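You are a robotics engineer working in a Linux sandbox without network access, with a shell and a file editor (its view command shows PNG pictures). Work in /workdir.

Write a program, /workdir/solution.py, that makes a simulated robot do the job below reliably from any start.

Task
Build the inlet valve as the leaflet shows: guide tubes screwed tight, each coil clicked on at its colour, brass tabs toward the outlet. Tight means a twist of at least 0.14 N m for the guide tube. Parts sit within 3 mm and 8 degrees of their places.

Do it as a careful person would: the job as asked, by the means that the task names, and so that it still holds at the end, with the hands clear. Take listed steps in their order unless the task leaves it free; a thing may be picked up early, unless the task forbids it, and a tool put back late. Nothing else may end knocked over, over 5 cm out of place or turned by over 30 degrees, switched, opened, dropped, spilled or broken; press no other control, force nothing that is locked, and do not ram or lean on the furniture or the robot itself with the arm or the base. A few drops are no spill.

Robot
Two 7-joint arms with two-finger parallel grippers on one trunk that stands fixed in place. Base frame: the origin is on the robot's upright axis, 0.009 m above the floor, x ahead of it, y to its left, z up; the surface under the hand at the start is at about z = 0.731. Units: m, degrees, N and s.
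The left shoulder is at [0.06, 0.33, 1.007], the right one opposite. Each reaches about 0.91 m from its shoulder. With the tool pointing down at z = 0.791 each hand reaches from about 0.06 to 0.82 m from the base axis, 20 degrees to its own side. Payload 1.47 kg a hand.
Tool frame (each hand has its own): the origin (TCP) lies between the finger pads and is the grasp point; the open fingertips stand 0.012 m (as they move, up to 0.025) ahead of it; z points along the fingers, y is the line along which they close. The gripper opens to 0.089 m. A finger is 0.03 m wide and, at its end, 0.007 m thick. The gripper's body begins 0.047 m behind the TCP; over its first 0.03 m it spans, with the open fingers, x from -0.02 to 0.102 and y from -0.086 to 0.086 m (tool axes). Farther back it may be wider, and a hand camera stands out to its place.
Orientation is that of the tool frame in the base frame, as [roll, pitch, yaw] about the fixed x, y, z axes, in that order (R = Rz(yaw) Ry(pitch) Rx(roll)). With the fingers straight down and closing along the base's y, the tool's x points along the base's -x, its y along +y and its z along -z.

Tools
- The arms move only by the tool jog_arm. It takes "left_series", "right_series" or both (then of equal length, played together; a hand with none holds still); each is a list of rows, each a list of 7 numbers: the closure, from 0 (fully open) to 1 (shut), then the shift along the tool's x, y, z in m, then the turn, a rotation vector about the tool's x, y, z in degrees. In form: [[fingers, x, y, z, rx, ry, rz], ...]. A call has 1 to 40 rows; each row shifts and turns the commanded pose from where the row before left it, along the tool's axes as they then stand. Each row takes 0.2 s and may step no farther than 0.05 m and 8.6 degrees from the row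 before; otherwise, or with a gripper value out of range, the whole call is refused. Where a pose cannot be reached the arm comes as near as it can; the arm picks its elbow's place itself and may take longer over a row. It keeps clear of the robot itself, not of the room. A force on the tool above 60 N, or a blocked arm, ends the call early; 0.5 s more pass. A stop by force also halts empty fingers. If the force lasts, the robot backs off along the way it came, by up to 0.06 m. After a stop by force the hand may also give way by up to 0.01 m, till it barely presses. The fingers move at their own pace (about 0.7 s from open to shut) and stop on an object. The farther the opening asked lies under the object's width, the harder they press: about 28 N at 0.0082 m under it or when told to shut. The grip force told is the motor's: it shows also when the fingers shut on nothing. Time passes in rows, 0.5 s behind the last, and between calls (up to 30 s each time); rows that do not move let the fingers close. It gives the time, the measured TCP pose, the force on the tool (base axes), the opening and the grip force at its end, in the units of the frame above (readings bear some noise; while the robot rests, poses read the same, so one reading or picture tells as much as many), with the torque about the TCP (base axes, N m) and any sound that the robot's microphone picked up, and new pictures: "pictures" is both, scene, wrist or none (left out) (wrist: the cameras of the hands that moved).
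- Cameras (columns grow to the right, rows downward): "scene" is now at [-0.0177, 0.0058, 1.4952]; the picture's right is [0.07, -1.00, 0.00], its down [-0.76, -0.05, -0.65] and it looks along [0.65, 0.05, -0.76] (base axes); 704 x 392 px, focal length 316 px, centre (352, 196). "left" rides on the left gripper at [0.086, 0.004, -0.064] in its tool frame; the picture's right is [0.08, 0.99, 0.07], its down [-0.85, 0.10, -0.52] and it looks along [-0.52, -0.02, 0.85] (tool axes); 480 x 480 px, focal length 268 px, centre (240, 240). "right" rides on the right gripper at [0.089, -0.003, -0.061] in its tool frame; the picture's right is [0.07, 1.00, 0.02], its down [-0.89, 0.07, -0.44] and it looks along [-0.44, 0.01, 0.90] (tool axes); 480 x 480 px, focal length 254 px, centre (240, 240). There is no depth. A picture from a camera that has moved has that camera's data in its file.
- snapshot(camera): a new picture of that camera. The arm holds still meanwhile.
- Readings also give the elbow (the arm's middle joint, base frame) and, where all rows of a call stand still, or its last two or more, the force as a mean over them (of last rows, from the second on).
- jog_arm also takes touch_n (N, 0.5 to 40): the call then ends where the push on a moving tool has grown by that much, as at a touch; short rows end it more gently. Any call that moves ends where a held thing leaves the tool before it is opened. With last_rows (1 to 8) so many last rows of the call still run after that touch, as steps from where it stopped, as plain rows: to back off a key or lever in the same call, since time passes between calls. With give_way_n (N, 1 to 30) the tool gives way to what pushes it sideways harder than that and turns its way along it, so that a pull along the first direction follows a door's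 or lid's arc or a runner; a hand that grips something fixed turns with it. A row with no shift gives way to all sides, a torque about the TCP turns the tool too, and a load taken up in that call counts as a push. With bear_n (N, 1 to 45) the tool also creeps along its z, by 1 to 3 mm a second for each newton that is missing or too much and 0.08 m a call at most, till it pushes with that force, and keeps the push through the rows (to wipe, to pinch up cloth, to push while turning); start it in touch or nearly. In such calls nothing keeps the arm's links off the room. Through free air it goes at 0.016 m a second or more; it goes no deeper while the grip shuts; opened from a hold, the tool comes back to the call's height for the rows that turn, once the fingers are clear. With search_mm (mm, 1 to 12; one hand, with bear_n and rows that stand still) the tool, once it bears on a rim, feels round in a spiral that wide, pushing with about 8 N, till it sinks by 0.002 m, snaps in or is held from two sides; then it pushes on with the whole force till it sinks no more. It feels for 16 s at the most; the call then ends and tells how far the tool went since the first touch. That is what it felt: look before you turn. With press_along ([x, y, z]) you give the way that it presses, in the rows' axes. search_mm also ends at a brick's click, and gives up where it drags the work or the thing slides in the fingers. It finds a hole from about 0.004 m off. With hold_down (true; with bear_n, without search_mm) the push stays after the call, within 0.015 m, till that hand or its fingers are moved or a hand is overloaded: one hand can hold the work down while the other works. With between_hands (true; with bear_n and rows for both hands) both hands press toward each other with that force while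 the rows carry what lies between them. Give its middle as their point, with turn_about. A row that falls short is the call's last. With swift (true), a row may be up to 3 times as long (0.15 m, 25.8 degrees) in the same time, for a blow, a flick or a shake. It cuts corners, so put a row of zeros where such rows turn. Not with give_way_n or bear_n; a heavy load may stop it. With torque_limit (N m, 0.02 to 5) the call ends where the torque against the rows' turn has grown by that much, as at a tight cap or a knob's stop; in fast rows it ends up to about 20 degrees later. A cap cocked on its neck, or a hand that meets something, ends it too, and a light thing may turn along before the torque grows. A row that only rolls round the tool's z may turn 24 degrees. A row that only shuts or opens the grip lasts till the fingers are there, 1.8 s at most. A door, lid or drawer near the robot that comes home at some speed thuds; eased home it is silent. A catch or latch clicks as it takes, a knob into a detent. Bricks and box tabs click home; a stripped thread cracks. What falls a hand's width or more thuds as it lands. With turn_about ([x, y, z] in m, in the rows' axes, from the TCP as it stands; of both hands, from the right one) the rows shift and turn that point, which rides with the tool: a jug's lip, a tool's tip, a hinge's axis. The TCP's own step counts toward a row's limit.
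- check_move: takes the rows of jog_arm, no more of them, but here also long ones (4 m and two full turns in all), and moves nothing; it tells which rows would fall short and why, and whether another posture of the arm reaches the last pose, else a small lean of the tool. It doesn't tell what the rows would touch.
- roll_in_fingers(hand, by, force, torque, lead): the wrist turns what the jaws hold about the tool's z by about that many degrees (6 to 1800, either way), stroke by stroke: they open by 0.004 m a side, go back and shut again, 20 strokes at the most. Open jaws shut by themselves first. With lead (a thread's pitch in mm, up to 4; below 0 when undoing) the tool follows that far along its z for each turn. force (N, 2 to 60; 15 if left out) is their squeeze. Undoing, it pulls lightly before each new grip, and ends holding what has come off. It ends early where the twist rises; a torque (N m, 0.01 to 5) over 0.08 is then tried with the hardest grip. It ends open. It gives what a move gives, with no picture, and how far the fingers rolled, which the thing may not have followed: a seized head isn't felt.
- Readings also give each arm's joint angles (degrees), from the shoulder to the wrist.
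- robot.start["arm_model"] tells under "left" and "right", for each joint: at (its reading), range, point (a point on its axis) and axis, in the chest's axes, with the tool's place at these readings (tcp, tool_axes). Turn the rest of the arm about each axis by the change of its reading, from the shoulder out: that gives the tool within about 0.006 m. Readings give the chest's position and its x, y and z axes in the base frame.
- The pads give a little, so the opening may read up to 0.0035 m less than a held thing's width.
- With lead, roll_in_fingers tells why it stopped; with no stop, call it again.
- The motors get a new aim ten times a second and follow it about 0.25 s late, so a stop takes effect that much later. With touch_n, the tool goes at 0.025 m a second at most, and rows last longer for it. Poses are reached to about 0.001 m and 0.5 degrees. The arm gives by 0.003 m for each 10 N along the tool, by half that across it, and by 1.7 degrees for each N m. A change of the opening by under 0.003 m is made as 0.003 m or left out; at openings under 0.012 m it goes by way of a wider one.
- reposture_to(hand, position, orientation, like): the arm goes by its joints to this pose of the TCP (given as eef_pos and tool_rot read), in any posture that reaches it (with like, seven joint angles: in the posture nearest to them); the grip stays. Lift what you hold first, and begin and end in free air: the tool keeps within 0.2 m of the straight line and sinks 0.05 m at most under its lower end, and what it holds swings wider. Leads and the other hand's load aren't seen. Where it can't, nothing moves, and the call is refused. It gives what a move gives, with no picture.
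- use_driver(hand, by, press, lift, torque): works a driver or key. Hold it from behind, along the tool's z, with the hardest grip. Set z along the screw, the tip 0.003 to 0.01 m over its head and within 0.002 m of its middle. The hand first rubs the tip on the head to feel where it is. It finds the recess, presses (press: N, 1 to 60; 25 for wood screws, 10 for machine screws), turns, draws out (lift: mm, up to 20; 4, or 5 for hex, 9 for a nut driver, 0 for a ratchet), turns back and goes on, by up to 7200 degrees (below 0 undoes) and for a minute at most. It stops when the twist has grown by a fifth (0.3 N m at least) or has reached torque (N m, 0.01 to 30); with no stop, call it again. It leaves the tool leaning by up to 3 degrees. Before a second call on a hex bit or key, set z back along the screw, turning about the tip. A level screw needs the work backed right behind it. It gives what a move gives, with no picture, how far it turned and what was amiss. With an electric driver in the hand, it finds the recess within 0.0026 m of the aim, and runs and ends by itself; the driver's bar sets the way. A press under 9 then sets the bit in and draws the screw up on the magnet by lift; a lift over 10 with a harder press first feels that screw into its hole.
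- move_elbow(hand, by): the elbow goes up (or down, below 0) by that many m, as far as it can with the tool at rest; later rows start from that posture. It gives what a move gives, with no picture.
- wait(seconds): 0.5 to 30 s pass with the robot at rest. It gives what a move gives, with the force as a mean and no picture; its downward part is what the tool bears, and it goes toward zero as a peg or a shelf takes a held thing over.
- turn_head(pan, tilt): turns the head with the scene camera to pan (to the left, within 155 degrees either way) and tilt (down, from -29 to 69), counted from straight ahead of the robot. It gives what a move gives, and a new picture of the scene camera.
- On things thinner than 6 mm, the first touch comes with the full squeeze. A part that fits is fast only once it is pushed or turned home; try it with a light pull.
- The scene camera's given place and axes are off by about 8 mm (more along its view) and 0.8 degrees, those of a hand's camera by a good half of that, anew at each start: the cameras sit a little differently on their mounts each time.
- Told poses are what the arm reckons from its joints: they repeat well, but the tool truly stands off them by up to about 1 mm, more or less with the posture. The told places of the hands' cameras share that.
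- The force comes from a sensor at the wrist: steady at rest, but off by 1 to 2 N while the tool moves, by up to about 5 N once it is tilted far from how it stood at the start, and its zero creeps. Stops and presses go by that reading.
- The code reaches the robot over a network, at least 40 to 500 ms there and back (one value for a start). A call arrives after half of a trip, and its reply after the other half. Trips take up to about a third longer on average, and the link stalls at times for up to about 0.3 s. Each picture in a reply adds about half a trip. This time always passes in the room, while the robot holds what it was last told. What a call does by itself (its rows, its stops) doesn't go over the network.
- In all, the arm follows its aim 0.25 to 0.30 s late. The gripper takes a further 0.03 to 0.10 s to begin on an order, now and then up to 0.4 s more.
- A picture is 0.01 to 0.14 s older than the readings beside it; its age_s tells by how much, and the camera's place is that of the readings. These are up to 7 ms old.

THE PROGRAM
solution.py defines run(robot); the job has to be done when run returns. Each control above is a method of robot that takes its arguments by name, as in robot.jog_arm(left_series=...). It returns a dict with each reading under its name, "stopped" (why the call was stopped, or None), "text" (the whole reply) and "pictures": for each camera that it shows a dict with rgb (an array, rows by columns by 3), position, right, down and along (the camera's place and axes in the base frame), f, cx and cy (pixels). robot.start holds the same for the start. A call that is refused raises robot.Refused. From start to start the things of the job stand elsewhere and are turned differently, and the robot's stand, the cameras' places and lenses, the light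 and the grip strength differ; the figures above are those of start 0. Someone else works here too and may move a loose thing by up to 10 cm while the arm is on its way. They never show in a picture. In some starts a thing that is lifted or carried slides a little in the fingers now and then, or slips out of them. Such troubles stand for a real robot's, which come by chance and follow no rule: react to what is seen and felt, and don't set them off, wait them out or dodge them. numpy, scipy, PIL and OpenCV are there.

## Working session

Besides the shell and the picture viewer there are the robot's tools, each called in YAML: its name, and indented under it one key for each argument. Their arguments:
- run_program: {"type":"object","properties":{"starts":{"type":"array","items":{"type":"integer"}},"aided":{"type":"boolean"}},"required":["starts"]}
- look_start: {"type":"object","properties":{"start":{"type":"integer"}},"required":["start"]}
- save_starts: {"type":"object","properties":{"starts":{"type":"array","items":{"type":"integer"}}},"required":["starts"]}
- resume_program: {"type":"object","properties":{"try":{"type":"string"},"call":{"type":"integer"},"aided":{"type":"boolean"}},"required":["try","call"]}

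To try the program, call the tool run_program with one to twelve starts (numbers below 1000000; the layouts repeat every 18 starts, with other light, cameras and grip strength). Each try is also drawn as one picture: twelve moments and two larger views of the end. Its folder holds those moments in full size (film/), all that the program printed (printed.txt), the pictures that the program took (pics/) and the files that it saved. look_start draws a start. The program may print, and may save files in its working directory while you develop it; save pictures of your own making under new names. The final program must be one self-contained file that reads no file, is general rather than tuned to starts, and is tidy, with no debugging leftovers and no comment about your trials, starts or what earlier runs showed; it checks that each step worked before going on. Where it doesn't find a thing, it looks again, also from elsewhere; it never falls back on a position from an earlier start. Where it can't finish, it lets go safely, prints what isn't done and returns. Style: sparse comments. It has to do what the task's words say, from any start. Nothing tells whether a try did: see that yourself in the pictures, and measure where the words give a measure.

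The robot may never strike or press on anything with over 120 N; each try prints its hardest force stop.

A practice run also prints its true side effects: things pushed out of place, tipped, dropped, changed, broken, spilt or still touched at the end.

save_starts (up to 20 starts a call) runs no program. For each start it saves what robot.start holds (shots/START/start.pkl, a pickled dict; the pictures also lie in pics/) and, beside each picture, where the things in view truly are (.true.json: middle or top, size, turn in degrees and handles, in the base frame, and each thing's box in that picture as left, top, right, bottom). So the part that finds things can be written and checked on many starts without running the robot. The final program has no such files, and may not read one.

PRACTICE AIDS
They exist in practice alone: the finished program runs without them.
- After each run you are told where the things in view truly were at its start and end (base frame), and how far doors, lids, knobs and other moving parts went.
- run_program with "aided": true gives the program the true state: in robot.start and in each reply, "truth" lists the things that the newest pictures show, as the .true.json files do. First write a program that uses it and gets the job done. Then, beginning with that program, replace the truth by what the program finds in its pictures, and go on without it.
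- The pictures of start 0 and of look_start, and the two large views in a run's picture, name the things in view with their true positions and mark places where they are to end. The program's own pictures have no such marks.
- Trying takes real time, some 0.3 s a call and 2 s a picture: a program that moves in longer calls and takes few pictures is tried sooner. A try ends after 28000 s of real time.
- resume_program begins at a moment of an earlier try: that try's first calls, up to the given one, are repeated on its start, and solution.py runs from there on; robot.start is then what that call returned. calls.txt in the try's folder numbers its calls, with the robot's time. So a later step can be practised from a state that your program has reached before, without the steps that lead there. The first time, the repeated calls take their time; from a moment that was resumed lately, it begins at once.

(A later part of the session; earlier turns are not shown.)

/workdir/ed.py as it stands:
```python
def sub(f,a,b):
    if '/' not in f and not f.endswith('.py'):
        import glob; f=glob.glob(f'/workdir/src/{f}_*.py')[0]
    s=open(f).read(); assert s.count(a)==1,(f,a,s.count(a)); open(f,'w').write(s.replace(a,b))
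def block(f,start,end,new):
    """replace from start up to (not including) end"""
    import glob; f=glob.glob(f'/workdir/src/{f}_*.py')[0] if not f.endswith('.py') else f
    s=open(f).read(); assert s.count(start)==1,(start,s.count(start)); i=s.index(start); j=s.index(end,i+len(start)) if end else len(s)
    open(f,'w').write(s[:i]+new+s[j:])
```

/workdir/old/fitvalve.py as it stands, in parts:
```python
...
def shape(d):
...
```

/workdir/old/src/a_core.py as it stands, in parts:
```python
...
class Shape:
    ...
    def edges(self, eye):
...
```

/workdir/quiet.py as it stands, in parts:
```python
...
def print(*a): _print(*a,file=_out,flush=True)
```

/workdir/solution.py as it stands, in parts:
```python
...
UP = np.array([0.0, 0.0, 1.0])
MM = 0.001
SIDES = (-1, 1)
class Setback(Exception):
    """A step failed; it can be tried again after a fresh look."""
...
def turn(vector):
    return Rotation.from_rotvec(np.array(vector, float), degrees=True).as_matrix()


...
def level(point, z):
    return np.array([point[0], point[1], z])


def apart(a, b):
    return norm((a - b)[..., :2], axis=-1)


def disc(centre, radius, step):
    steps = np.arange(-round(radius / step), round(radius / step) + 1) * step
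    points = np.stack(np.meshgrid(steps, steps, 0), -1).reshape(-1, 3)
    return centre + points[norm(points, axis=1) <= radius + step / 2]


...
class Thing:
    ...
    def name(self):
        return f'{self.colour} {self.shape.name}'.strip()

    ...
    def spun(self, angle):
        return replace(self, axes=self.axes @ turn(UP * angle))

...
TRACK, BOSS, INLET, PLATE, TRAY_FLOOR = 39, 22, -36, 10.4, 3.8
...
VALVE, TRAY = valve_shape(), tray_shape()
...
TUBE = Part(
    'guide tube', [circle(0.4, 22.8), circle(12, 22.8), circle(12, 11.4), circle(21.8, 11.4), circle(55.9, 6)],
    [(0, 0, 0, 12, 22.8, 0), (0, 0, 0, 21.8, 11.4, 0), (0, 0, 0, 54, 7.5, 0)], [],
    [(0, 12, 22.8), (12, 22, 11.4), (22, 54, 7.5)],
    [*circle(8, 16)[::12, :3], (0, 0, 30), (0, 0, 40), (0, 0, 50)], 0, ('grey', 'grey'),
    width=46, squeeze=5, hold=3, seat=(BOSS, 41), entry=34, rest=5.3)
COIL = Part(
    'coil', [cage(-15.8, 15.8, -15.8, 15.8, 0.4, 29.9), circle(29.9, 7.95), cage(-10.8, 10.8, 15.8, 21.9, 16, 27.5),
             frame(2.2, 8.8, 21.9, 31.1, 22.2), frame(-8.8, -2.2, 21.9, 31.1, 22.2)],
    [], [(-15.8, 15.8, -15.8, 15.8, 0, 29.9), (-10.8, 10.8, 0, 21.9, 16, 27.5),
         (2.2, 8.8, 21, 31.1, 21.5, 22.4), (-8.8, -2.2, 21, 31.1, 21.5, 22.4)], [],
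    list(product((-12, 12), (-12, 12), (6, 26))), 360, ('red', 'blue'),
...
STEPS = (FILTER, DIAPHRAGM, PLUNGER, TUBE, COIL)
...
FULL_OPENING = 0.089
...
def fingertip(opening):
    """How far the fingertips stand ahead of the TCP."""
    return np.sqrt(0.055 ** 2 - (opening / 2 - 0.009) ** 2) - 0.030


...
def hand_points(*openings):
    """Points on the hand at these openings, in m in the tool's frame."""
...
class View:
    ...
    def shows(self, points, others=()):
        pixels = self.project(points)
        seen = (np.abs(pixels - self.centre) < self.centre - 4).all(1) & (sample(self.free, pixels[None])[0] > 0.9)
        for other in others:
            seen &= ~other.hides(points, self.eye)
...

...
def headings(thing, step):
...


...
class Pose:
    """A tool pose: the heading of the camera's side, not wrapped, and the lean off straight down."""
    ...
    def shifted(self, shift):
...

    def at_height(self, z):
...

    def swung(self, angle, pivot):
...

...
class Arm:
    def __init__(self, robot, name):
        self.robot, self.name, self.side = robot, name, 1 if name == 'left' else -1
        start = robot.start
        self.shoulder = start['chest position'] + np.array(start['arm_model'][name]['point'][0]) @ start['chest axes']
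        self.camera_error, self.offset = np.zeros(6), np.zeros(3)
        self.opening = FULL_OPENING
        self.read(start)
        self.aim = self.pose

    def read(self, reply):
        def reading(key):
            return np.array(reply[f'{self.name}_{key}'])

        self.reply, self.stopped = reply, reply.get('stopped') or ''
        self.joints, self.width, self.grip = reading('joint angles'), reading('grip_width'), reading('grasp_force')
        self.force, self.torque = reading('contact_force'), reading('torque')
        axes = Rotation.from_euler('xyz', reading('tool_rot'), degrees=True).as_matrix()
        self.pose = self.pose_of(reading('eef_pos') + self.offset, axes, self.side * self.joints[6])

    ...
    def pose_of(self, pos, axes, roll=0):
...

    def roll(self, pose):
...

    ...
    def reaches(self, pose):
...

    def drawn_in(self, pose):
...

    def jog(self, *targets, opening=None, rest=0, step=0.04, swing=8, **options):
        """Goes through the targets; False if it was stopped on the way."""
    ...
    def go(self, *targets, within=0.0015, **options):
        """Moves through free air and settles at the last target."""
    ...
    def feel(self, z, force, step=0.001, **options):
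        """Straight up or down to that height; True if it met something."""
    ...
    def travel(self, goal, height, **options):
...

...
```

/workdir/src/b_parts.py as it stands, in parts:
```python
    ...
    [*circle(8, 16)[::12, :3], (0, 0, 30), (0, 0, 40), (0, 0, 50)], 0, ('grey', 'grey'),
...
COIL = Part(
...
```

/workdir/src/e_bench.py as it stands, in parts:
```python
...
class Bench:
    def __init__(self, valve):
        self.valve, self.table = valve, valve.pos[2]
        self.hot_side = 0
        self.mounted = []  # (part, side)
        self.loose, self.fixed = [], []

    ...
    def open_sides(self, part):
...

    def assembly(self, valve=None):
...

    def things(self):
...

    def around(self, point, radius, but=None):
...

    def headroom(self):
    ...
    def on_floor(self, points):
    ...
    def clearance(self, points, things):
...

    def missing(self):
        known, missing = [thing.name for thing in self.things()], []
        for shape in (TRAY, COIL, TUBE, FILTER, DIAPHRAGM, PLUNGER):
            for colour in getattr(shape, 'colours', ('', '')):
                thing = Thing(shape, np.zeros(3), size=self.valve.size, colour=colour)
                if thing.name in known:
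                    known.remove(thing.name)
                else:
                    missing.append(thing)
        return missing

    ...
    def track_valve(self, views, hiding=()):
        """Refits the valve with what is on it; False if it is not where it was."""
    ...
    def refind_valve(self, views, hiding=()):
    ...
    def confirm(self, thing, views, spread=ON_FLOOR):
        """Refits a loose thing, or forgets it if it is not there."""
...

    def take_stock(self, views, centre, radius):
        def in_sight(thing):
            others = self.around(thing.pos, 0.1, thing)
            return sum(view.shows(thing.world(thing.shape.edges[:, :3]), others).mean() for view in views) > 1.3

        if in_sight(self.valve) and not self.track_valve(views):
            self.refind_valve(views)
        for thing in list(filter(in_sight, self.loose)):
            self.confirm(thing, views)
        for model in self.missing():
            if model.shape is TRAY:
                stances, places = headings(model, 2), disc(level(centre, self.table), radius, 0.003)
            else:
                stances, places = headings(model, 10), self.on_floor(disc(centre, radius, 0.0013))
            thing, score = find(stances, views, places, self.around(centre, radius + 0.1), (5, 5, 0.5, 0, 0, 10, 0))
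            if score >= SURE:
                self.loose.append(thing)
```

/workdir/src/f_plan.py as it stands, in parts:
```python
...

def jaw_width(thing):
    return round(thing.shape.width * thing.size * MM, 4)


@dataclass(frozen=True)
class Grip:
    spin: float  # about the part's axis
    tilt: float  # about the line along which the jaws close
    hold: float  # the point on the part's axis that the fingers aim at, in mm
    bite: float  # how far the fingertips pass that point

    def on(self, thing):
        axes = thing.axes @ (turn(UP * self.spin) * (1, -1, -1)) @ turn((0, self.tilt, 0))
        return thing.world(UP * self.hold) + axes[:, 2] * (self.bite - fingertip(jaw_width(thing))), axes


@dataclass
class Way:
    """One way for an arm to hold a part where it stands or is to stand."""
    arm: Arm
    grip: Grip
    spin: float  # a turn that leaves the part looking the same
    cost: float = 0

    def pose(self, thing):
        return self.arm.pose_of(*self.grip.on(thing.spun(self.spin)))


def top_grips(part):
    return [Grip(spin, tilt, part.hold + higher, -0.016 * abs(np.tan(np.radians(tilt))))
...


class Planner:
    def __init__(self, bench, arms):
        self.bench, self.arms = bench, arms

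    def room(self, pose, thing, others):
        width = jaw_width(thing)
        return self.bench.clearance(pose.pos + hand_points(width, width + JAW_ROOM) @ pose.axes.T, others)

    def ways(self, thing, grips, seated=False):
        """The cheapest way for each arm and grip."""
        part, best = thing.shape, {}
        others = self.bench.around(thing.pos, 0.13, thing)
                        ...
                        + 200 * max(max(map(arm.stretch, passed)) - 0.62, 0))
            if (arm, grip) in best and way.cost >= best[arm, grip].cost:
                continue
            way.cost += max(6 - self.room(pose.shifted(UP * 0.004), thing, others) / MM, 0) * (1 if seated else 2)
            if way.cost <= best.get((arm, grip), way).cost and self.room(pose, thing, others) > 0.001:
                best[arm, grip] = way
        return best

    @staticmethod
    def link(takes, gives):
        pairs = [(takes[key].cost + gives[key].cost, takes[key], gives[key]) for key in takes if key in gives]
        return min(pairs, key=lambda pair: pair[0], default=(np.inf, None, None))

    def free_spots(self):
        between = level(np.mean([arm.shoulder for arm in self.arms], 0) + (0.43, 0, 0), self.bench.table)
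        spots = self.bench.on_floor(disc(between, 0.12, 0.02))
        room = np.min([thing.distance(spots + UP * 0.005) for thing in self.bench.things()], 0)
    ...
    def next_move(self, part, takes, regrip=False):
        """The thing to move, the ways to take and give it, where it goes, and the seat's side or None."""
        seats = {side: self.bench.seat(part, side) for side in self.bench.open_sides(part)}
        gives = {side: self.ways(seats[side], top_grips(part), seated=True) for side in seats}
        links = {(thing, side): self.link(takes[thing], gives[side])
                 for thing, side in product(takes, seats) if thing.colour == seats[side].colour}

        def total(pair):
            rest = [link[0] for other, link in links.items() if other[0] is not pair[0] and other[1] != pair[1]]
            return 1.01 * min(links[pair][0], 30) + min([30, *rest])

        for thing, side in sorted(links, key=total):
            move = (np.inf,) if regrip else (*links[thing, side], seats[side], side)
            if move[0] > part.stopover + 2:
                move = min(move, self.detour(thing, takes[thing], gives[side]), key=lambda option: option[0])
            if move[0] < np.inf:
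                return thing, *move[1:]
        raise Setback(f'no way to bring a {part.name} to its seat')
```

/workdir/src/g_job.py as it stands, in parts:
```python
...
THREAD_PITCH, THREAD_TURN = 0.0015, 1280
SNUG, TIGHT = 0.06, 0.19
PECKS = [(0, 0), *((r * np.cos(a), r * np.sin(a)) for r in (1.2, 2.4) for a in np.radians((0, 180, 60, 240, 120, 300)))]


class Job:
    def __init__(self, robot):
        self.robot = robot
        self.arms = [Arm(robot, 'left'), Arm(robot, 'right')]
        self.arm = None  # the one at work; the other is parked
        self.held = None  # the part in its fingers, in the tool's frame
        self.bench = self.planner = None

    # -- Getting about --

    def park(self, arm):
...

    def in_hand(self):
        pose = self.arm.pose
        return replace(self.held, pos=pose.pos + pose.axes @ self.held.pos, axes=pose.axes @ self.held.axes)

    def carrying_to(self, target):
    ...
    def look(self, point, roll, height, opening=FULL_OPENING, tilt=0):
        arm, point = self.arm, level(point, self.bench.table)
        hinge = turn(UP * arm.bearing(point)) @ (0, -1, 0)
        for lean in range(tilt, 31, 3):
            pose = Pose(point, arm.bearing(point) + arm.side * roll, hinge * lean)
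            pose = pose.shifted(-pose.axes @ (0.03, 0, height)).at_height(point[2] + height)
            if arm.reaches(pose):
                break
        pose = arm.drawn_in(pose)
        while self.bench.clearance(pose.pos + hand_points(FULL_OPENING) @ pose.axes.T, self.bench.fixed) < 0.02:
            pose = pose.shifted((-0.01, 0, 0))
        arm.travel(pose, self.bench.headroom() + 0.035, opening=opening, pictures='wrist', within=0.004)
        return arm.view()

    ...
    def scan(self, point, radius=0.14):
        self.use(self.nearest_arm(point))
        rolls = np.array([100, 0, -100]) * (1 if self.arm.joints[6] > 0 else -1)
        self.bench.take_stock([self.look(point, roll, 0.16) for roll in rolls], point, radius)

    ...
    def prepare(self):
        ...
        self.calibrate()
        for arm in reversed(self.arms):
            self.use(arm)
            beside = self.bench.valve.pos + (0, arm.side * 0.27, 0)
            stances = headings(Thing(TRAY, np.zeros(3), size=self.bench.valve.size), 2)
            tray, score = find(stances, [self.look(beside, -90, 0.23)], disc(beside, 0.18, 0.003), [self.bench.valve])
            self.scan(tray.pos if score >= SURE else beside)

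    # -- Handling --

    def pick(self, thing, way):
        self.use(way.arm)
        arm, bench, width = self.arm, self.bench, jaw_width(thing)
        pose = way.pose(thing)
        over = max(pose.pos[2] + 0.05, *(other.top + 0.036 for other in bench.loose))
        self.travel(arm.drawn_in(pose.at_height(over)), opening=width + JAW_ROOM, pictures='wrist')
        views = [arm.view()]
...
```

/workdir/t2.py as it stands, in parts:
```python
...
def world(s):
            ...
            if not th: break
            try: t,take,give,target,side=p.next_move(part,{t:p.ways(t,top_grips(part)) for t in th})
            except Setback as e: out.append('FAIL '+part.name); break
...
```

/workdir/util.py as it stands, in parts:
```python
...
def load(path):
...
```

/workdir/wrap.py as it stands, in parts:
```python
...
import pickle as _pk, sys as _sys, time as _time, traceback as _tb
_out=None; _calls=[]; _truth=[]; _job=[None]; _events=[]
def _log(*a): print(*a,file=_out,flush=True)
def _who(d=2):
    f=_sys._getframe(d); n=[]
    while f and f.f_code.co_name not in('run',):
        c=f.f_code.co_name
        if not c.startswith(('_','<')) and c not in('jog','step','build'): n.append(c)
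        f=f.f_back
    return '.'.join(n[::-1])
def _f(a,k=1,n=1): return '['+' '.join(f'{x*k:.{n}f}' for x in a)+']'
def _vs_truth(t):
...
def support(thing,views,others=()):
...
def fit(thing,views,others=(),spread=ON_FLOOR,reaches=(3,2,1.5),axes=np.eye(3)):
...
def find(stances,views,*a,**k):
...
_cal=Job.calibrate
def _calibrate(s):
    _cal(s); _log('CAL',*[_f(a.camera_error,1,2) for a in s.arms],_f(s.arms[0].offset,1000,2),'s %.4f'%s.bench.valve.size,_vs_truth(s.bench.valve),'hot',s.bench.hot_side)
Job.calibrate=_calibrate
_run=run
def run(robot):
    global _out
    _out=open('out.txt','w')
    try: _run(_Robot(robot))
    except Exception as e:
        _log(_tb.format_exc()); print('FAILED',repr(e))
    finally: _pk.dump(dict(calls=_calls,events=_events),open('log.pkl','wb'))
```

```bash
cd /workdir && python - <<'EOF'
from ed import *
sub('b','width=46, squeeze=5, hold=3, seat=(BOSS, 41), entry=34, rest=5.3, stopover=3)','width=22.8, squeeze=6, hold=14.5, seat=(BOSS, 41), entry=34, rest=5.3)')
block('f','def jaw_width(','    @staticmethod','''@dataclass(frozen=True)
class Grip:
    spin: float  # about the part's axis
    tilt: float  # about the line along which the jaws close
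    hold: float  # the point on the part's axis that the fingers aim at, in mm
    bite: float  # how far the fingertips pass that point
    width: float  # of the part there, in mm

    def opening(self, thing):
        return round(self.width * thing.size * MM, 4)

    def on(self, thing):
        axes = thing.axes @ (turn(UP * self.spin) * (1, -1, -1)) @ turn((0, self.tilt, 0))
        return thing.world(UP * self.hold) + axes[:, 2] * (self.bite - fingertip(self.opening(thing))), axes


@dataclass
class Way:
    """One way for an arm to hold a part where it stands or is to stand."""
    arm: Arm
    grip: Grip
    spin: float = 0  # a turn that leaves the part looking the same
    cost: float = 0

    def pose(self, thing):
        return self.arm.pose_of(*self.grip.on(thing.spun(self.spin)))


def top_grips(part):
    return [Grip(spin, tilt, part.hold + higher, -0.016 * abs(np.tan(np.radians(tilt))), part.width)
            for spin, tilt, higher in product(part.spins, TILTS, (0, 3)) if abs(tilt) + 4 * higher <= 24]


class Planner:
    def __init__(self, bench, arms):
        self.bench, self.arms = bench, arms

    def room(self, pose, opening, others):
        return self.bench.clearance(pose.pos + hand_points(opening, opening + JAW_ROOM) @ pose.axes.T, others)

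    def ways(self, thing, grips, swing=0):
        """The cheapest way for each arm and grip."""
        part, best = thing.shape, {}
        others = [other for other in self.bench.around(thing.pos, 0.13)
                  if other.shape is not part or apart(other.pos, thing.pos) > MM]
        for arm, grip, spin in product(self.arms, grips, range(0, 360, part.period or 15)):
            way, opening = Way(arm, grip, spin), grip.opening(thing)
            pose = way.pose(thing)
            passed = [pose.shifted(UP * 0.04), *(pose.swung(angle, thing.pos) for angle in {-swing, 0, swing})]
            if not all(map(arm.reaches, passed)):
                continue
            way.cost = (0.4 * norm(pose.lean) + 0.5 * abs(grip.hold - part.hold) + (arm.roll(pose) / 90) ** 2
                        + 200 * max(max(map(arm.stretch, passed)) - 0.62, 0))
            if (arm, grip) in best and way.cost >= best[arm, grip].cost:
                continue
            way.cost += 2 * max(6 - self.room(pose.shifted(UP * 0.004), opening, others) / MM, 0)
            if way.cost <= best.get((arm, grip), way).cost and self.room(pose, opening, others) > 0.001:
                best[arm, grip] = way
        return best

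    def best_way(self, thing, hold, width, swing=0):
        grips = dict.fromkeys(replace(grip, hold=hold, width=width) for grip in top_grips(thing.shape))
        ways = self.ways(thing, grips, swing).values()
        if not ways:
            raise Setback(f'no way to get at the {thing.name}')
        return min(ways, key=lambda way: way.cost)

''')
sub('f','top_grips(part), seated=True)','top_grips(part))')

sub('d','''        self.opening = FULL_OPENING
        self.read(start)''','''        self.opening, self.heard = FULL_OPENING, ''
        self.read(start)''')
sub('d','''        self.joints, self.width''','''        self.heard += str(reply.get('heard', ''))
        self.joints, self.width''')

sub('e','''        self.mounted = []  # (part, side)
''','''        self.mounted, self.unfastened = [], []  # pairs of a part and a side
''')
sub('e','''    def missing(self):
        known, missing = [thing.name for thing in self.things()], []''','''    def missing(self, held):
        known, missing = [thing.name for thing in self.things() + held], []''')
block('e','    def take_stock(',None,'''    def take_stock(self, views, centre, radius, held):
        def in_sight(thing):
            others = self.around(thing.pos, 0.1, thing)
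            return sum(view.shows(thing.world(thing.shape.edges[:, :3]), others).mean() for view in views) > 1.3

        if apart(self.valve.pos, centre) < radius and not self.track_valve(views):
            self.refind_valve(views)
        for thing in list(filter(in_sight, self.loose)):
            self.confirm(thing, views)
        absent = set()
        for model in self.missing(held):
            if model.name in absent:
                continue
            if model.shape is TRAY:
                stances, places = headings(model, 2), disc(level(centre, self.table), radius, 0.003)
            else:
                stances, places = headings(model, 10), self.on_floor(disc(centre, radius, 0.0013))
            thing, score = find(stances, views, places, self.around(centre, radius + 0.1), (5, 5, 0.5, 0, 0, 10, 0))
            if score >= SURE:
                self.loose.append(thing)
            else:
                absent.add(model.name)
''')

block('g','PECKS =','\n\nclass Job','''PECKS = [(0, 0), *((r * np.cos(a), r * np.sin(a)) for r in (0.8, 1.7) for a in np.radians((0, 180, 60, 240, 120, 300)))]
''')
sub('g','''        self.held = None  # the part in its fingers, in the tool's frame
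''','''        self.held = self.grip = None  # the part in its fingers, in the tool's frame
        self.regrip = False
''')
sub('g','''    def in_hand(self):''','''    def load(self):
        return [self.in_hand()] if self.held else []

    def in_hand(self):''')
sub('g','''        arm.travel(pose, self.bench.headroom() + 0.035, opening=opening, pictures='wrist', within=0.004)
''','''        arm.travel(pose, self.bench.headroom() + 0.045, opening=None if self.held else opening,
                   pictures='wrist', within=0.004)
''')
sub('g','for roll in rolls], point, radius)','for roll in rolls], point, radius, self.load())')
block('g','    # -- Handling --',None,'''    def search(self):
        """Looks round the hand, then wider, until every part is accounted for."""
        bench, start = self.bench, self.arm.pose.pos
        points = [bench.valve.pos + (x, y, 0) for x in (0.02, -0.17) for y in (-0.38, -0.19, 0, 0.19, 0.38)]
        for point in [start, *sorted(points, key=lambda point: apart(point, start))]:
            self.scan(point)
            if all(thing.shape is TRAY for thing in bench.missing(self.load())):
                return

    # -- Handling --

    def pick(self, thing, way):
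        self.use(way.arm)
        arm, bench, width = self.arm, self.bench, way.grip.opening(thing)
        pose = way.pose(thing)
        over = max(pose.pos[2] + 0.05, *(other.top + 0.036 for other in bench.loose))
        self.travel(arm.drawn_in(pose.at_height(over)), opening=width + JAW_ROOM, pictures='wrist', within=0.003)
        views = [arm.view()]
        if not bench.confirm(thing, views):
            raise Setback(f'the {thing.name} is not where it was')
        pose = way.pose(thing)
        arm.go(pose.shifted(UP * 0.04))
        if arm.feel(pose.pos[2] - 0.0005, 4, step=0.004, rest=3, pictures='wrist'):
            raise Setback(f'the fingers met something beside the {thing.name}')
        if not bench.confirm(thing, [arm.view()], (1, 1, 0, 0, 0, 1, 0)):
            raise Setback(f'the {thing.name} is not between the fingers')
        arm.jog(opening=width - thing.shape.squeeze * MM, rest=4, pictures='wrist')
        self.held = replace(thing, pos=(thing.pos - arm.pose.pos) @ arm.pose.axes * (1, 0, 1),
                            axes=way.pose(thing).axes.T @ thing.spun(way.spin).axes)
        self.grip, self.regrip = way.grip, False
        bench.loose.remove(thing)
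        self.check_hand(arm.view())
        if not arm.jog(arm.aim.shifted(UP * 0.04), step=0.01):
            raise Setback(arm.stopped)

    def holding(self):
        width = self.grip.opening(self.held)
        return self.arm.grip > 2 and 0.5 * width < self.arm.width < width + 0.002

    def check_hand(self, view):
        if not self.holding():
            raise Setback(f'the {self.held.name} is not in the fingers')
        fit(self.in_hand(), [view], (), (2, 0.3, 2, 0, 5, 0, 0), axes=self.arm.pose.axes)

    def let_go(self, width):
        arm = self.arm
        arm.jog(opening=width + JAW_ROOM, rest=2)
        self.held = None
        arm.go(arm.drawn_in(arm.aim.shifted(UP * 0.03)), arm.drawn_in(arm.aim.shifted(UP * 0.06)),
               step=0.015, pictures='wrist', within=0.003)

    def set_down(self, target):
        arm, pose = self.arm, self.carrying_to(target)
        self.travel(pose.shifted(UP * 0.04), pictures='wrist')
        self.check_hand(arm.view())
        if not (arm.feel(pose.pos[2] + 0.005, 4, step=0.004) or arm.feel(pose.pos[2] - 0.01, 3)):
            raise Setback('nothing under the part to put it on')
        self.bench.loose.append(replace(target, pos=level(self.in_hand().pos, target.pos[2])))
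        self.let_go(self.grip.opening(target))

    def centre(self, point):
        """The arm steps by whole millimetres; a slight lean brings a short part's foot the rest of the way."""
        arm = self.arm
        for _ in range(4):
            part = self.in_hand()
            off = (point - part.pos) * (1, 1, 0)
            shift, lean = np.trunc(off / MM + 0.35 * np.sign(off)) * MM, np.zeros(3)
            if part.shape.entry < 20 and not shift.any() and norm(off) > 0.00025 and part.tilt < 1.8:
                lean = np.degrees(np.cross(off, UP) / (arm.pose.pos[2] - part.pos[2]))
            if not (shift.any() or lean.any()):
                return
            arm.jog(Pose(arm.aim.pos + shift, arm.aim.psi, arm.aim.lean + lean), rest=2)

    def insert(self, side, spin):
        """Brings the held part down into its seat, or to where it has to be screwed or clicked."""
        arm, bench, part = self.arm, self.bench, self.held.shape
        unit = bench.valve.size * MM
        pose = self.carrying_to(bench.seat(part, side).spun(spin))
        self.travel(arm.drawn_in(pose.shifted(UP * (part.entry * unit + 0.03))), pictures='wrist', within=0.003)
        view = arm.view()
        self.check_hand(view)
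        if not bench.track_valve([view], self.load()):
            raise Setback('the valve is not where it was')
        seat = bench.seat(part, side).spun(spin)
        pose = self.carrying_to(seat)
        rest = pose.pos[2] + part.rest * unit
        for peck in PECKS:
            aside = turn(UP * pose.psi) @ (*peck, 0) * MM
            over = pose.shifted(aside + UP * (part.entry * unit + 0.003))
            arm.travel(over, over.pos[2] + 0.004, within=0.002, step=0.01)
            self.centre(seat.pos + aside)
            if arm.feel(rest - 0.006, 2.5, step=0.0013) and arm.pose.pos[2] < rest + 0.0025:
                return
        self.regrip = True
        raise Setback(f'the {self.held.name} does not go into its seat')

    def mount(self, side, spin):
        bench, part, self.arm.heard = self.bench, self.held.shape, ''
        self.insert(side, spin)
        bench.mounted.append((part, side))
        if part.rest and 'snap' not in self.arm.heard:
            bench.unfastened.append((part, side))
        self.let_go(self.grip.opening(self.held))
        self.check_seat()

    def check_seat(self):
        bench, views = self.bench, [self.arm.view()]
        if bench.track_valve(views) or bench.refind_valve(views):
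            *others, seat = bench.assembly()
            seat = replace(seat, pos=seat.world(UP * seat.shape.rest * bool(bench.unfastened)))
            seen = fit(seat, views, others, (2, 2, 0, 5, 5, 5, 0))
            support(seen, views, others)

    # -- Fastening --

    def hover(self, part, side, way):
        """Looks at a placed part from above and gives its true place."""
        bench = self.bench
        self.use(way.arm)
        seat = bench.seat(part, side)
        self.travel(self.arm.drawn_in(way.pose(seat).at_height(bench.headroom() + 0.05)), pictures='wrist',
                    opening=way.grip.opening(seat) + JAW_ROOM, within=0.003)
        if not bench.track_valve([self.arm.view()]):
            raise Setback('the valve is not where it was')
        seat = bench.seat(part, side)
        return replace(seat, pos=seat.world(UP * part.rest))

    def tighten(self, pivot):
        arm, at_stop = self.arm, False
        for _ in range(14):
            if arm.torque[2] >= TIGHT:
                return True
            if arm.force[2] < 4:
                arm.jog(arm.aim.shifted(-UP * 0.002), rest=2)
                if arm.torque[2] >= TIGHT:
                    return True
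            if at_stop:
                arm.jog(arm.aim.swung(-0.5, pivot), rest=2)
            else:
                at_stop = not arm.jog(arm.aim.swung(-8, pivot), swing=0.7, torque_limit=0.24 - max(arm.torque[2], 0))
        return arm.torque[2] >= TIGHT

    def screw(self, side):
        bench = self.bench
        way = self.planner.best_way(bench.seat(TUBE, side), *NUT, swing=40)
        tube = self.hover(TUBE, side, way)
        arm, base, width = self.arm, way.pose(tube), way.grip.opening(tube)
        others = [thing for thing in bench.around(tube.pos, 0.13) if apart(thing.pos, tube.pos) > MM]
        ends = []
        for stride in (-6, 6):
            angle = 0
            while True:
                pose = base.swung(angle + stride, tube.pos)
                if not arm.reaches(pose) or self.planner.room(pose.shifted(-UP * 0.005), width, others) < 0.002:
                    break
                angle += stride
            ends.append(angle)
        arm.go(base.shifted(UP * 0.06))
        if arm.feel(base.pos[2], 4, step=0.004):
            raise Setback('the fingers met something beside the guide tube')
        turned, snug = 0, False
        while turned < 1.6 * THREAD_TURN:
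            sunk = base.shifted(-UP * THREAD_PITCH * min(turned, THREAD_TURN) / 360)
            back = [*np.arange(arm.pose.psi - base.psi, ends[1], 7), ends[1]]
            arm.go(*(sunk.swung(a, tube.pos) for a in back), within=0.001)
            arm.jog(opening=width - (0.01 if snug else 0.005), rest=2)
            if snug and self.tighten(tube.pos):
                self.let_go(width)
                return
            start = arm.aim.shifted(-UP * 0.0015 * (not turned))
            arc = [start.swung(-a, tube.pos).shifted(-UP * THREAD_PITCH * a / 360)
                   for a in range(0, ends[1] - ends[0] + 1, 6)]
            snug = arm.torque[2] > SNUG or not arm.jog(*arc, torque_limit=SNUG) or arm.torque[2] > SNUG
            turned += start.psi - arm.pose.psi
            arm.jog(opening=width + JAW_ROOM, rest=1)
            arm.aim = arm.pose
        raise Setback('the guide tube does not get tight')

    def click(self, side):
        way = self.planner.best_way(self.bench.seat(COIL, side), *COIL_TOP)
        coil = self.hover(COIL, side, way)
        arm, pose = self.arm, way.pose(coil)
        arm.heard = ''
        arm.go(pose.shifted(UP * 0.012), opening=way.grip.opening(coil), within=0.001)
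        for force, step in ((14, 0.001), (22, 0.001), (31, 0.001), (40, 0.002)):
            arm.feel(arm.pose.pos[2] - 0.038, force, step)
            if 'snap' in arm.heard:
                arm.go(pose.shifted(UP * 0.01), step=0.005, within=0.004)
                self.let_go(way.grip.opening(coil))
                return
        raise Setback('the coil does not click on')

    # -- The course of the work --

    def advance(self, part):
        bench, planner = self.bench, self.planner
        if bench.unfastened:
            (self.screw if part is TUBE else self.click)(bench.unfastened[0][1])
            bench.unfastened.clear()
            self.check_seat()
        elif not self.held:
            takes = {thing: planner.ways(thing, top_grips(part)) for thing in bench.loose if thing.shape is part}
            self.pick(*planner.next_move(part, takes)[:2])
        else:
            takes = {self.in_hand(): {(self.arm, self.grip): Way(self.arm, self.grip)}}
            _, _, give, target, side = planner.next_move(part, takes, self.regrip)
            if side:
                self.mount(side, give.spin)
            else:
                self.set_down(target.spun(give.spin))

    def back_off(self):
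        arm = self.arm
        if self.held and not self.holding():
            self.held = None
        if not self.held:
            arm.jog(opening=arm.width + 0.008, rest=2)
        arm.aim = arm.pose
        arm.jog(arm.drawn_in(arm.pose.at_height(max(arm.pose.pos[2], self.bench.headroom() + 0.06))), step=0.015)

    def build(self):
        self.prepare()
        bench = self.bench
        for attempt in range(4):
            try:
                if attempt or bench.missing([]):
                    self.search()
                for part in STEPS:
                    while bench.open_sides(part) or any(part is other for other, _ in bench.unfastened):
                        self.advance(part)
                return
            except Setback:
                self.back_off()


def run(robot):
    Job(robot).build()
''')
sub('g','SNUG, TIGHT = 0.06, 0.19\n','SNUG, TIGHT = 0.06, 0.19\nNUT, COIL_TOP = (3, 46), (29.9, 19)  # height of the fingertips and their opening, in mm\n')
sub('wrap.py',"c not in('jog','step','build')","c not in('jog','advance','build','travel','prepare')")
sub('wrap.py',"_cal(s); _log(","_cal(s); _extra['cal']={a.name:(a.camera_error,a.offset) for a in s.arms}; _log(")
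sub('wrap.py',"_events=[]\n","_events=[]; _extra={}\n")
sub('wrap.py',"events=_events)","events=_events,**_extra)")
sub('wrap.py',"_run=run\n","""_ins=Job.insert
def _insert(s,side,spin):
    _ins(s,side,spin); t=s.in_hand(); seat=s.bench.seat(t.shape,side); _log('INS',t.name,_f(t.pos-seat.world(UP*t.shape.rest),1000),_vs_truth(t))
Job.insert=_insert
_run=run
""")
EOF
cat src/*.py wrap.py > solution.py; python - <<'EOF'
from t2 import *
for s in range(18):
    b,p=world(s); b.loose=[t for t in b.loose if t.shape is TRAY]
    o=[]
    for part in STEPS:
        for side in SIDES:
            b.mounted.append((part,side))
            if part.rest:
                w=p.best_way(b.seat(part,side),*(NUT if part is TUBE else COIL_TOP),swing=40*(part is TUBE)); o.append(f'{w.arm.name[0]}{w.grip.tilt}({w.cost:.0f})')
    print(s,*o)
EOF
```

```text
0 l0(8) r0(8) l-12(15) l12(15)
1 l0(8) r6(10) r12(15) r12(15)
2 l0(9) l0(9) r12(15) r12(15)
3 r6(10) r0(9) r12(15) r12(15)
4 l12(11) r0(9) l12(15) r12(15)
5 l0(8) r0(8) l12(15) l12(15)
6 l0(9) l0(9) l-12(15) r12(15)
7 r0(9) r0(9) r12(15) r12(15)
8 l0(8) l0(8) l-12(15) l-12(15)
9 l0(9) l0(9) l12(15) l12(15)
10 l0(9) l0(9) l12(15) l12(15)
11 r0(9) r0(9) l12(15) l12(15)
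12 l0(9) r0(9) l12(15) l12(15)
13 l12(11) r6(10) l12(15) r12(15)
14 l0(9) r0(9) l12(15) l12(15)
15 l0(8) l0(8) l-12(16) l12(16)
16 l0(9) l0(9) l-12(15) l12(15)
17 r0(8) r0(8) r12(15) r12(15)
```

```bash
cd /workdir && python - <<'EOF'
from ed import *
sub('f','if other.shape is not part or apart','if other.shape not in STEPS or apart')
sub('g','(29.9, 19)','(29.9, 20.5)')
sub('f','0.5 * abs(grip.hold - part.hold)','1.5 * (grip.hold > part.hold)')
EOF
cat src/*.py wrap.py > solution.py
```

```text
(no output)
```

run_program:
  starts: [23,2]
  aided: true

```text
start 23: the program ran to its end; ended at 409 s after 109 calls; force stops 0; side effects: none; picture: runs/017_start23/film.png
truly, at the start (base frame, m): inlet valve body middle [0.636, 0.026, 0.758], turned -107.0 degrees; diaphragm middle [0.603, 0.296, 0.748], turned 166.0 degrees; plunger middle [0.581, 0.273, 0.752], turned -164.0 degrees; filter screen middle [0.578, 0.21, 0.75], turned -25.0 degrees; diaphragm middle [0.587, -0.186, 0.748], turned -33.0 degrees; plunger middle [0.58, -0.234, 0.752], turned -50.0 degrees; filter screen middle [0.605, -0.299, 0.75], turned 91.0 degrees; guide tube middle [0.677, 0.283, 0.767], turned 118.0 degrees; red coil middle [0.675, 0.196, 0.753], turned 62.0 degrees; guide tube middle [0.663, -0.173, 0.767], turned -121.0 degrees; blue coil middle [0.658, -0.299, 0.753], turned 29.0 degrees; white parts tray middle [0.64, 0.255, 0.741], turned -86.0 degrees
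truly, at the end (base frame, m): inlet valve body middle [0.636, 0.026, 0.758], turned -107.0 degrees; diaphragm middle [0.668, 0.057, 0.785], turned 141.0 degrees; plunger middle [0.581, 0.273, 0.752], turned -164.0 degrees; filter screen middle [0.59, -0.002, 0.772], turned -107.0 degrees; diaphragm middle [0.646, -0.019, 0.785], turned -19.0 degrees; plunger middle [0.646, -0.019, 0.798], turned -38.0 degrees; filter screen middle [0.612, 0.074, 0.772], turned 73.0 degrees; guide tube middle [0.677, 0.283, 0.767], turned 118.0 degrees; red coil middle [0.675, 0.196, 0.753], turned 62.0 degrees; guide tube middle [0.663, -0.173, 0.767], turned -121.0 degrees; blue coil middle [0.658, -0.299, 0.753], turned 29.0 degrees; white parts tray middle [0.64, 0.255, 0.741], turned -86.0 degrees; valve leaflet middle [0.934, -0.043, 0.865], turned -86.0 degrees; beige parts tray middle [0.63, -0.25, 0.741], turned -86.0 degrees

start 2: the program ran to its end; ended at 903 s after 259 calls; force stops 0; side effects: none; picture: runs/017_start2/film.png
truly, at the start (base frame, m): inlet valve body middle [0.611, -0.004, 0.762], turned -75.0 degrees; diaphragm middle [0.527, 0.355, 0.753], turned 122.0 degrees; plunger middle [0.525, 0.284, 0.757], turned 107.0 degrees; filter screen middle [0.51, 0.247, 0.755], turned -26.0 degrees; diaphragm middle [0.539, -0.204, 0.753], turned 64.0 degrees; plunger middle [0.531, -0.264, 0.757], turned -15.0 degrees; filter screen middle [0.541, -0.304, 0.755], turned -47.0 degrees; guide tube middle [0.623, 0.331, 0.77], turned 33.0 degrees; red coil middle [0.626, -0.283, 0.758], turned -146.0 degrees; guide tube middle [0.597, -0.211, 0.77], turned -78.0 degrees; blue coil middle [0.61, 0.241, 0.758], turned -12.0 degrees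; beige parts tray middle [0.576, -0.249, 0.747], turned -96.0 degrees; white parts tray middle [0.582, 0.297, 0.747], turned -94.0 degrees
truly, at the end (base frame, m): inlet valve body middle [0.611, -0.004, 0.762], turned -75.0 degrees; filter screen middle [0.589, -0.048, 0.775], turned -75.0 degrees; filter screen middle [0.57, 0.022, 0.775], turned 105.0 degrees; guide tube middle [0.64, -0.034, 0.804], turned -69.0 degrees; red coil middle [0.628, 0.038, 0.813], turned -75.0 degrees; guide tube middle [0.621, 0.036, 0.804], turned -135.0 degrees; blue coil middle [0.647, -0.032, 0.813], turned -73.0 degrees; white parts tray middle [0.582, 0.297, 0.747], turned -94.0 degrees; valve leaflet middle [0.87, 0.018, 0.873], turned -93.0 degrees; beige parts tray middle [0.576, -0.249, 0.747], turned -96.0 degrees
```

```bash
cd /workdir; ls runs | tail -3
```

```text
016_start5
017_start2
017_start23
```

```bash
cd /workdir && grep -n -E "SETBACK|INS|PLAN|CAL" runs/017_start23/out.txt | cut -c1-200; grep -A60 -m1 "PLAN plunger left" runs/017_start23/out.txt | grep -v look.go | cut -c1-170 | head -50
```

```text
28:CAL [-1.80 -5.37 10.91 -0.41 0.03 -0.23] [-2.91 0.67 1.46 -0.24 -0.24 -0.41] [0.02 0.28 0.07] s 1.0209 dT [-0.4 -0.2 -0.1] 0.3 hot -1
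57:PLAN green filter screen left side 1 tilt 0 hold 12.5 cost 0.0 0.7 roll -7 -75 0.2s
68:PLAN green filter screen left side 1 tilt 0 hold 12.5 cost 0.0 0.7 roll -13 -75 0.2s
76:INS green filter screen [0.1 -0.0 0.3] dT [-0.6 0.2 -0.4] 0.0 Ttilt 1
82:PLAN green filter screen right side -1 tilt 0 hold 12.5 cost 0.9 0.2 roll 88 37 0.2s
94:PLAN green filter screen right side -1 tilt 0 hold 12.5 cost 0.0 0.2 roll 87 37 0.2s
103:INS green filter screen [0.1 -0.1 0.4] dT [0.2 0.6 -0.4] 0.4 Ttilt 1
109:PLAN black diaphragm right side 1 tilt 0 hold 9.5 cost 0.0 0.0 roll -1 0 1.1s
120:PLAN black diaphragm right side 1 tilt 0 hold 9.5 cost 0.0 0.0 roll -0 0 1.1s
127:INS black diaphragm [-0.1 -0.0 -0.1] dT [-0.2 0.1 -0.6] Ttilt 1
133:PLAN black diaphragm left side -1 tilt 0 hold 9.5 cost 0.0 0.0 roll 4 7 0.5s
145:PLAN black diaphragm left side -1 tilt 0 hold 9.5 cost 0.0 0.0 roll 4 7 0.7s
155:INS black diaphragm [0.4 -0.4 0.7] dT [1.3 -0.3 0.2] Ttilt 1
161:PLAN plunger right side 1 tilt 0 hold 15 cost 0.0 0.0 roll 4 0 1.1s
166:SETBACK pick the plunger is not where it was
179:PLAN plunger right side 1 tilt 0 hold 15 cost 0.0 0.0 roll 4 0 1.0s
190:PLAN plunger right side 1 tilt 0 hold 15 cost 0.0 0.0 roll 5 0 1.2s
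196:INS plunger [-0.0 0.2 1.8] dT [-0.5 0.1 -0.2]
202:SETBACK next_move no way to bring a plunger to its seat
213:SETBACK next_move no way to bring a plunger to its seat
224:SETBACK next_move no way to bring a plunger to its seat
```

```bash
cd /workdir && grep -n -E "SETBACK|INS|PLAN|CAL" runs/017_start2/out.txt | cut -c1-200; grep -A75 -m1 "INS grey guide" runs/017_start2/out.txt | sed 's/ j \[[^]]*\]//' | cut -c1-150 | head -52; grep -A22 -m1 "INS .* coil" runs/017_start2/out.txt | sed 's/ j \[[^]]*\]//' | cut -c1-190
```

```text
28:CAL [-2.28 -6.01 0.81 0.21 -0.11 0.29] [-1.14 -5.38 8.54 -0.00 0.40 0.06] [-0.02 0.11 -0.66] s 0.9226 dT [0.3 -0.1 0.5] -0.3 hot -1
58:PLAN green filter screen left side 1 tilt 0 hold 12.5 cost 0.0 0.7 roll -15 -40 0.2s
69:PLAN green filter screen left side 1 tilt 0 hold 12.5 cost 0.0 0.7 roll -12 -40 0.4s
76:INS green filter screen [0.7 -0.3 0.2] dT [0.1 -0.9 -0.1] -0.2
82:PLAN green filter screen right side -1 tilt 0 hold 12.5 cost 0.3 1.1 roll -49 70 0.1s
94:PLAN green filter screen right side -1 tilt 0 hold 12.5 cost 0.0 1.1 roll -51 70 0.1s
109:INS green filter screen [0.2 1.1 0.8] dT [-0.2 1.0 0.6] -0.5 Ttilt 1
115:PLAN black diaphragm right side 1 tilt 0 hold 9.5 cost 0.0 0.0 roll 0 3 1.1s
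127:PLAN black diaphragm right side 1 tilt 0 hold 9.5 cost 0.0 0.0 roll 0 3 1.4s
135:INS black diaphragm [-0.3 0.6 0.1] dT [-0.0 0.5 0.8] Ttilt 1
141:PLAN black diaphragm left side -1 tilt 0 hold 9.5 cost 1.3 0.0 roll -3 -3 0.5s
153:PLAN black diaphragm left side -1 tilt 0 hold 9.5 cost 0.0 0.0 roll -3 -3 0.6s
161:INS black diaphragm [0.4 -0.1 0.5] dT [1.2 -0.2 0.8]
167:PLAN plunger left side -1 tilt 0 hold 15 cost 0.0 0.0 roll 6 -3 1.0s
178:PLAN plunger left side 1 tilt 0 hold 15 cost 0.0 0.0 roll 6 2 1.0s
187:INS plunger [0.6 -0.6 1.4] dT [1.0 -0.5 0.5] Ttilt 1
193:PLAN plunger right side -1 tilt 0 hold 15 cost 0.0 0.0 roll 7 -3 0.5s
205:PLAN plunger right side -1 tilt 0 hold 15 cost 0.0 0.0 roll 7 -3 0.5s
214:INS plunger [-0.2 -0.0 1.9] dT [0.5 -0.5 -0.1]
220:PLAN grey guide tube left side -1 tilt 0 hold 14.5 cost 0.0 0.0 roll -0 -3 1.1s
232:PLAN grey guide tube left side 1 tilt 0 hold 14.5 cost 0.0 0.0 roll -0 2 1.2s
239:INS grey guide tube [-0.2 -0.6 -0.4] dT [0.4 -0.1 -0.1]
288:PLAN grey guide tube right side -1 tilt 0 hold 14.5 cost 0.0 0.0 roll 3 -3 0.8s
301:PLAN grey guide tube right side -1 tilt 0 hold 14.5 cost 0.0 0.0 roll 3 -3 0.9s
307:INS grey guide tube [-0.2 0.0 -0.1] dT [0.4 -0.4 0.0]
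357:PLAN red coil right side -1 tilt 0 hold 12 cost 0.5 0.0 roll -61 -18 0.3s
370:PLAN red coil right side -1 tilt 0 hold 12 cost 0.0 0.0 roll -61 -18 0.2s
377:INS red coil [0.5 0.0 0.5] dT [0.4 0.4 0.4] 0.4
395:PLAN blue coil left side 1 tilt 0 hold 12 cost 0.9 0.3 roll 88 47 0.1s
407:PLAN blue coil left side 1 tilt 0 hold 12 cost 0.0 0.3 roll 88 47 0.1s
414:INS blue coil [0.0 0.3 0.2] dT [-0.3 0.3 0.2] -0.0
INS grey guide tube [-0.2 -0.6 -0.4] dT [0.4 -0.1 -0.1]
123 l mount.let_go 426.8 [641.4 -34.7 822.2] F [0.2 0.2 0.1] Tz 0.0 w 32.5 0.1
124 l mount.let_go.go 429.4 [641.7 -34.4 882.8] F [0.3 0.4 -0.5] Tz 0.0 w 32.5 0.1
    SUP mount.check_seat.track_valve valve body 0.78 [611.6 -4.2 741.0] dT [0.6 -0.2 0.7] -0.2
    FIT mount.check_seat grey guide tube d [0.1 -0.1 0.0] [0.2 0.2 0.1] 0.48 0.51 
    SUP mount.check_seat grey guide tube 0.51 [640.5 -34.0 783.7] dT [0.7 -0.0 0.5]
125 l screw.hover.go 432.9 [640.8 -33.6 881.4] F [0.3 0.1 -0.6] Tz 0.0 w 53.2 0.1
    SUP screw.hover.track_valve valve body 0.80 [611.5 -4.2 741.1] dT [0.5 -0.2 0.8] -0.2
126 l screw.go 434.9 [640.9 -34.1 871.5] F [0.4 0.2 -0.2] Tz 0.01 w 53.2 0.1
127 l screw.feel 439.0 [640.7 -34.4 811.1] F [0.1 0.2 -0.2] Tz 0.01 w 53.2 0.0
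128 l screw.go 445.0 [640.8 -34.6 811.2] F [0.1 0.2 -0.2] Tz 0.0 w 53.2 0.0
129 l screw 446.3 [640.6 -34.8 813.3] F [-1.8 1.0 3.2] Tz 0.02 w 39.5 17.2
130 l screw 455.5 [640.9 -33.0 812.6] F [-1.8 2.4 4.2] Tz 0.0 w 39.2 16.5
131 l screw 459.1 [641.3 -33.9 812.1] F [-0.3 1.9 4.3] Tz 0.02 w 39.2 16.9
132 l screw 460.7 [641.3 -33.9 812.0] F [-0.1 -0.1 -0.2] Tz 0.01 w 53.6 0.1
133 l screw.go 469.6 [639.8 -34.5 807.4] F [-0.4 -0.2 0.0] Tz 0.01 w 53.6 0.1
134 l screw.go 472.0 [639.8 -34.6 806.7] F [-0.1 0.0 0.2] Tz 0.01 w 53.6 0.0
135 l screw.go 473.8 [639.5 -33.5 809.7] F [-0.1 0.3 0.0] Tz 0.0 w 53.6 0.1
136 l screw 475.1 [640.4 -34.0 810.3] F [-0.5 0.2 -0.1] Tz 0.0 w 42.3 18.4
137 l screw 487.1 [640.5 -33.7 809.1] F [0.6 -0.5 -2.2] Tz 0.0 w 42.3 18.4
138 l screw 490.3 [640.5 -33.6 808.9] F [-0.5 -0.4 -3.2] Tz 0.01 w 42.3 19.5
139 l screw 492.2 [640.2 -33.6 809.7] F [-0.1 -0.2 -0.3] Tz 0.01 w 53.6 0.1
140 l screw.go 501.0 [639.8 -33.7 807.6] F [0.1 0.0 -0.4] Tz 0.01 w 53.6 0.1
141 l screw.go 503.4 [640.3 -34.0 808.7] F [-0.1 -0.1 -0.5] Tz 0.01 w 53.6 0.1
142 l screw 505.0 [640.3 -34.0 808.8] F [0.1 0.0 -0.5] Tz 0.02 w 41.6 18.7
143 l screw 514.5 [640.6 -33.7 807.5] F [0.9 -0.6 -2.2] Tz 0.0 w 41.6 18.0
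144 l screw 517.7 [640.6 -34.0 810.0] F [3.0 -1.0 -0.4] Tz 0.03 w 39.2 15.2
145 l screw 519.7 [639.8 -33.8 808.7] F [0.3 0.2 -0.5] Tz 0.01 w 53.6 0.1
146 l screw.go 528.5 [640.9 -33.8 806.7] F [0.1 -0.1 -0.2] Tz 0.02 w 53.6 0.1
147 l screw.go 530.9 [640.8 -34.0 807.4] F [-0.1 0.4 -0.3] Tz 0.01 w 53.6 0.1
148 l screw 532.9 [640.5 -34.3 807.4] F [-3.6 1.7 0.6] Tz 0.01 w 42.3 17.0
149 l screw 542.5 [640.6 -33.6 805.8] F [0.6 -0.5 -2.3] Tz 0.0 w 42.3 17.0
150 l screw 544.1 [640.6 -33.7 805.7] F [-0.9 0.8 -0.6] Tz -0.04 w 42.3 16.8 stopped in row 5 (left hand): the torque grew by the amount asked; the co
151 l screw 546.1 [640.6 -33.9 804.8] F [0.2 0.4 -0.1] Tz 0.01 w 52.8 0.0
152 l screw.go 554.9 [640.8 -33.6 806.5] F [-0.2 0.1 -0.5] Tz 0.0 w 52.8 0.0
153 l screw.go 556.0 [640.7 -33.7 806.5] F [0.0 0.1 -0.3] Tz 0.0 w 52.8 0.1
154 l screw 557.4 [640.3 -33.9 806.6] F [0.4 -0.1 -0.5] Tz 0.01 w 41.3 23.8
155 l screw.tighten 558.8 [640.3 -33.9 806.6] F [-0.9 0.9 2.5] Tz 0.04 w 41.3 24.5
156 l screw.tighten 562.0 [640.4 -33.9 806.5] F [-1.9 0.3 2.3] Tz 0.1 w 41.3 23.9
157 l screw.tighten 563.4 [640.4 -33.9 806.5] F [-3.2 1.3 5.2] Tz 0.1 w 41.3 24.1
158 l screw.tighten 566.6 [640.4 -34.0 806.4] F [-2.8 2.0 5.4] Tz 0.12 w 41.3 23.8
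159 l screw.tighten 568.8 [640.4 -34.1 806.3] F [0.0 -0.3 -0.4] Tz 0.01 w 41.3 24.1 stopped in row 8 (left hand): the torque grew by the amount asked;
160 l screw.tighten 570.2 [640.4 -34.1 806.3] F [-1.5 0.8 2.8] Tz 0.01 w 41.3 24.2
161 l screw.tighten 571.6 [640.4 -34.1 806.3] F [-1.6 0.6 2.7] Tz 0.25 w 41.3 24.2
162 l screw.let_go 573.0 [640.2 -34.1 804.2] F [0.0 0.0 -0.3] Tz 0.01 w 53.6 0.1
163 l screw.let_go.go 575.5 [640.9 -34.4 864.0] F [0.2 0.2 -0.3] Tz 0.01 w 53.6 0.0
    SUP check_seat.track_valve valve body 0.81 [611.4 -4.1 740.9] dT [0.4 -0.1 0.6] -0.3
    FIT check_seat grey guide tube d [0.1 -0.1 0.0] [-0.2 -0.0 0.1] 0.58 0.58 
    SUP check_seat grey guide tube 0.58 [640.2 -33.8 778.8] dT [0.2 0.2 0.6]
PLAN grey guide tube right side -1 tilt 0 hold 14.5 cost 0.0 0.0 roll 3 -3 0.8s
164 l pick.use.park.go 581.2 [579.7 326.0 960.2] F [0.4 -0.1 -0.4] Tz 0.01 w 53.6 0.0
165 r pick.go 584.8 [595.6 -211.2 830.4] F [0.5 0.7 0.0] Tz -0.02 w 31.8 0.1
INS red coil [0.5 0.0 0.5] dT [0.4 0.4 0.4] 0.4
227 r mount.let_go 802.5 [621.7 35.5 835.8] F [0.3 0.6 0.2] Tz 0.0 w 40.9 0.0
228 r mount.let_go.go 805.3 [621.6 35.6 895.8] F [0.3 0.6 0.2] Tz 0.0 w 40.9 0.1
    SUP mount.check_seat.track_valve valve body 0.67 [610.7 -4.4 740.6] dT [-0.3 -0.4 0.3] 0.1
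    FIT mount.check_seat red coil d [0.3 -0.5 0.0] [-0.5 -0.9 0.3] 0.63 0.67 
    SUP mount.check_seat red coil 0.67 [621.3 35.1 799.9] dT [-0.2 0.1 -0.2] 0.4
229 r click.hover.go 808.1 [621.4 35.5 879.3] F [0.3 0.5 0.2] Tz 0.0 w 29.7 0.1
    SUP click.hover.track_valve valve body 0.70 [610.8 -4.6 740.7] dT [-0.2 -0.6 0.4] 0.1
230 r click.go 810.2 [621.6 34.9 863.6] F [0.2 0.6 0.1] Tz -0.01 w 18.9 0.0
231 r click.feel 815.4 [622.1 35.9 853.2] F [-0.3 0.4 1.1] Tz -0.01 w 18.9 0.1 stopped in row 22 (right hand): FORCE as
232 r click.feel 819.6 [622.0 36.0 853.1] F [-0.2 0.2 1.7] Tz 0.0 w 18.9 0.5 stopped in row 17 (right hand): FORCE as
233 r click.feel 825.2 [621.3 36.1 852.2] F [-1.9 -0.4 3.2] Tz -0.02 w 18.9 0.0 heard: snap stopped in row 24 (right hand): FORCE as
234 r click.go 827.2 [621.8 35.7 860.5] F [0.1 0.7 0.0] Tz -0.01 w 18.9 0.1
235 r click.let_go 828.6 [621.8 35.7 860.5] F [0.1 0.6 0.0] Tz -0.01 w 29.7 0.0
236 r click.let_go.go 831.4 [621.7 35.3 920.7] F [0.2 0.5 -0.1] Tz -0.02 w 29.7 0.2
    SUP check_seat.track_valve valve body 0.62 [610.8 -4.4 740.9] dT [-0.2 -0.4 0.5] 0.1
    FIT check_seat red coil d [0.5 -0.4 0.0] [-0.8 -1.0 0.6] 0.63 0.64 
    SUP check_seat red coil 0.64 [621.6 35.3 799.0] dT [0.0 -0.7 -0.1] 0.6
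PLAN blue coil left side 1 tilt 0 hold 12 cost 0.9 0.3 roll 88 47 0.1s
237 r pick.use.park.go 835.8 [581.0 -334.5 956.2] F [0.1 0.5 0.2] Tz -0.01 w 29.7 0.0
238 l pick.go 839.4 [608.9 235.1 830.1] F [0.2 0.3 -0.3] Tz 0.02 w 40.3 0.1
    FIT pick.confirm blue coil d [0.0 0.3 0.0] [0.0 0.0 0.0] 0.68 0.73 
    SUP pick.confirm blue coil 0.73 [608.5 235.1 744.6] dT [0.0 0.9 0.4] -0.2
```

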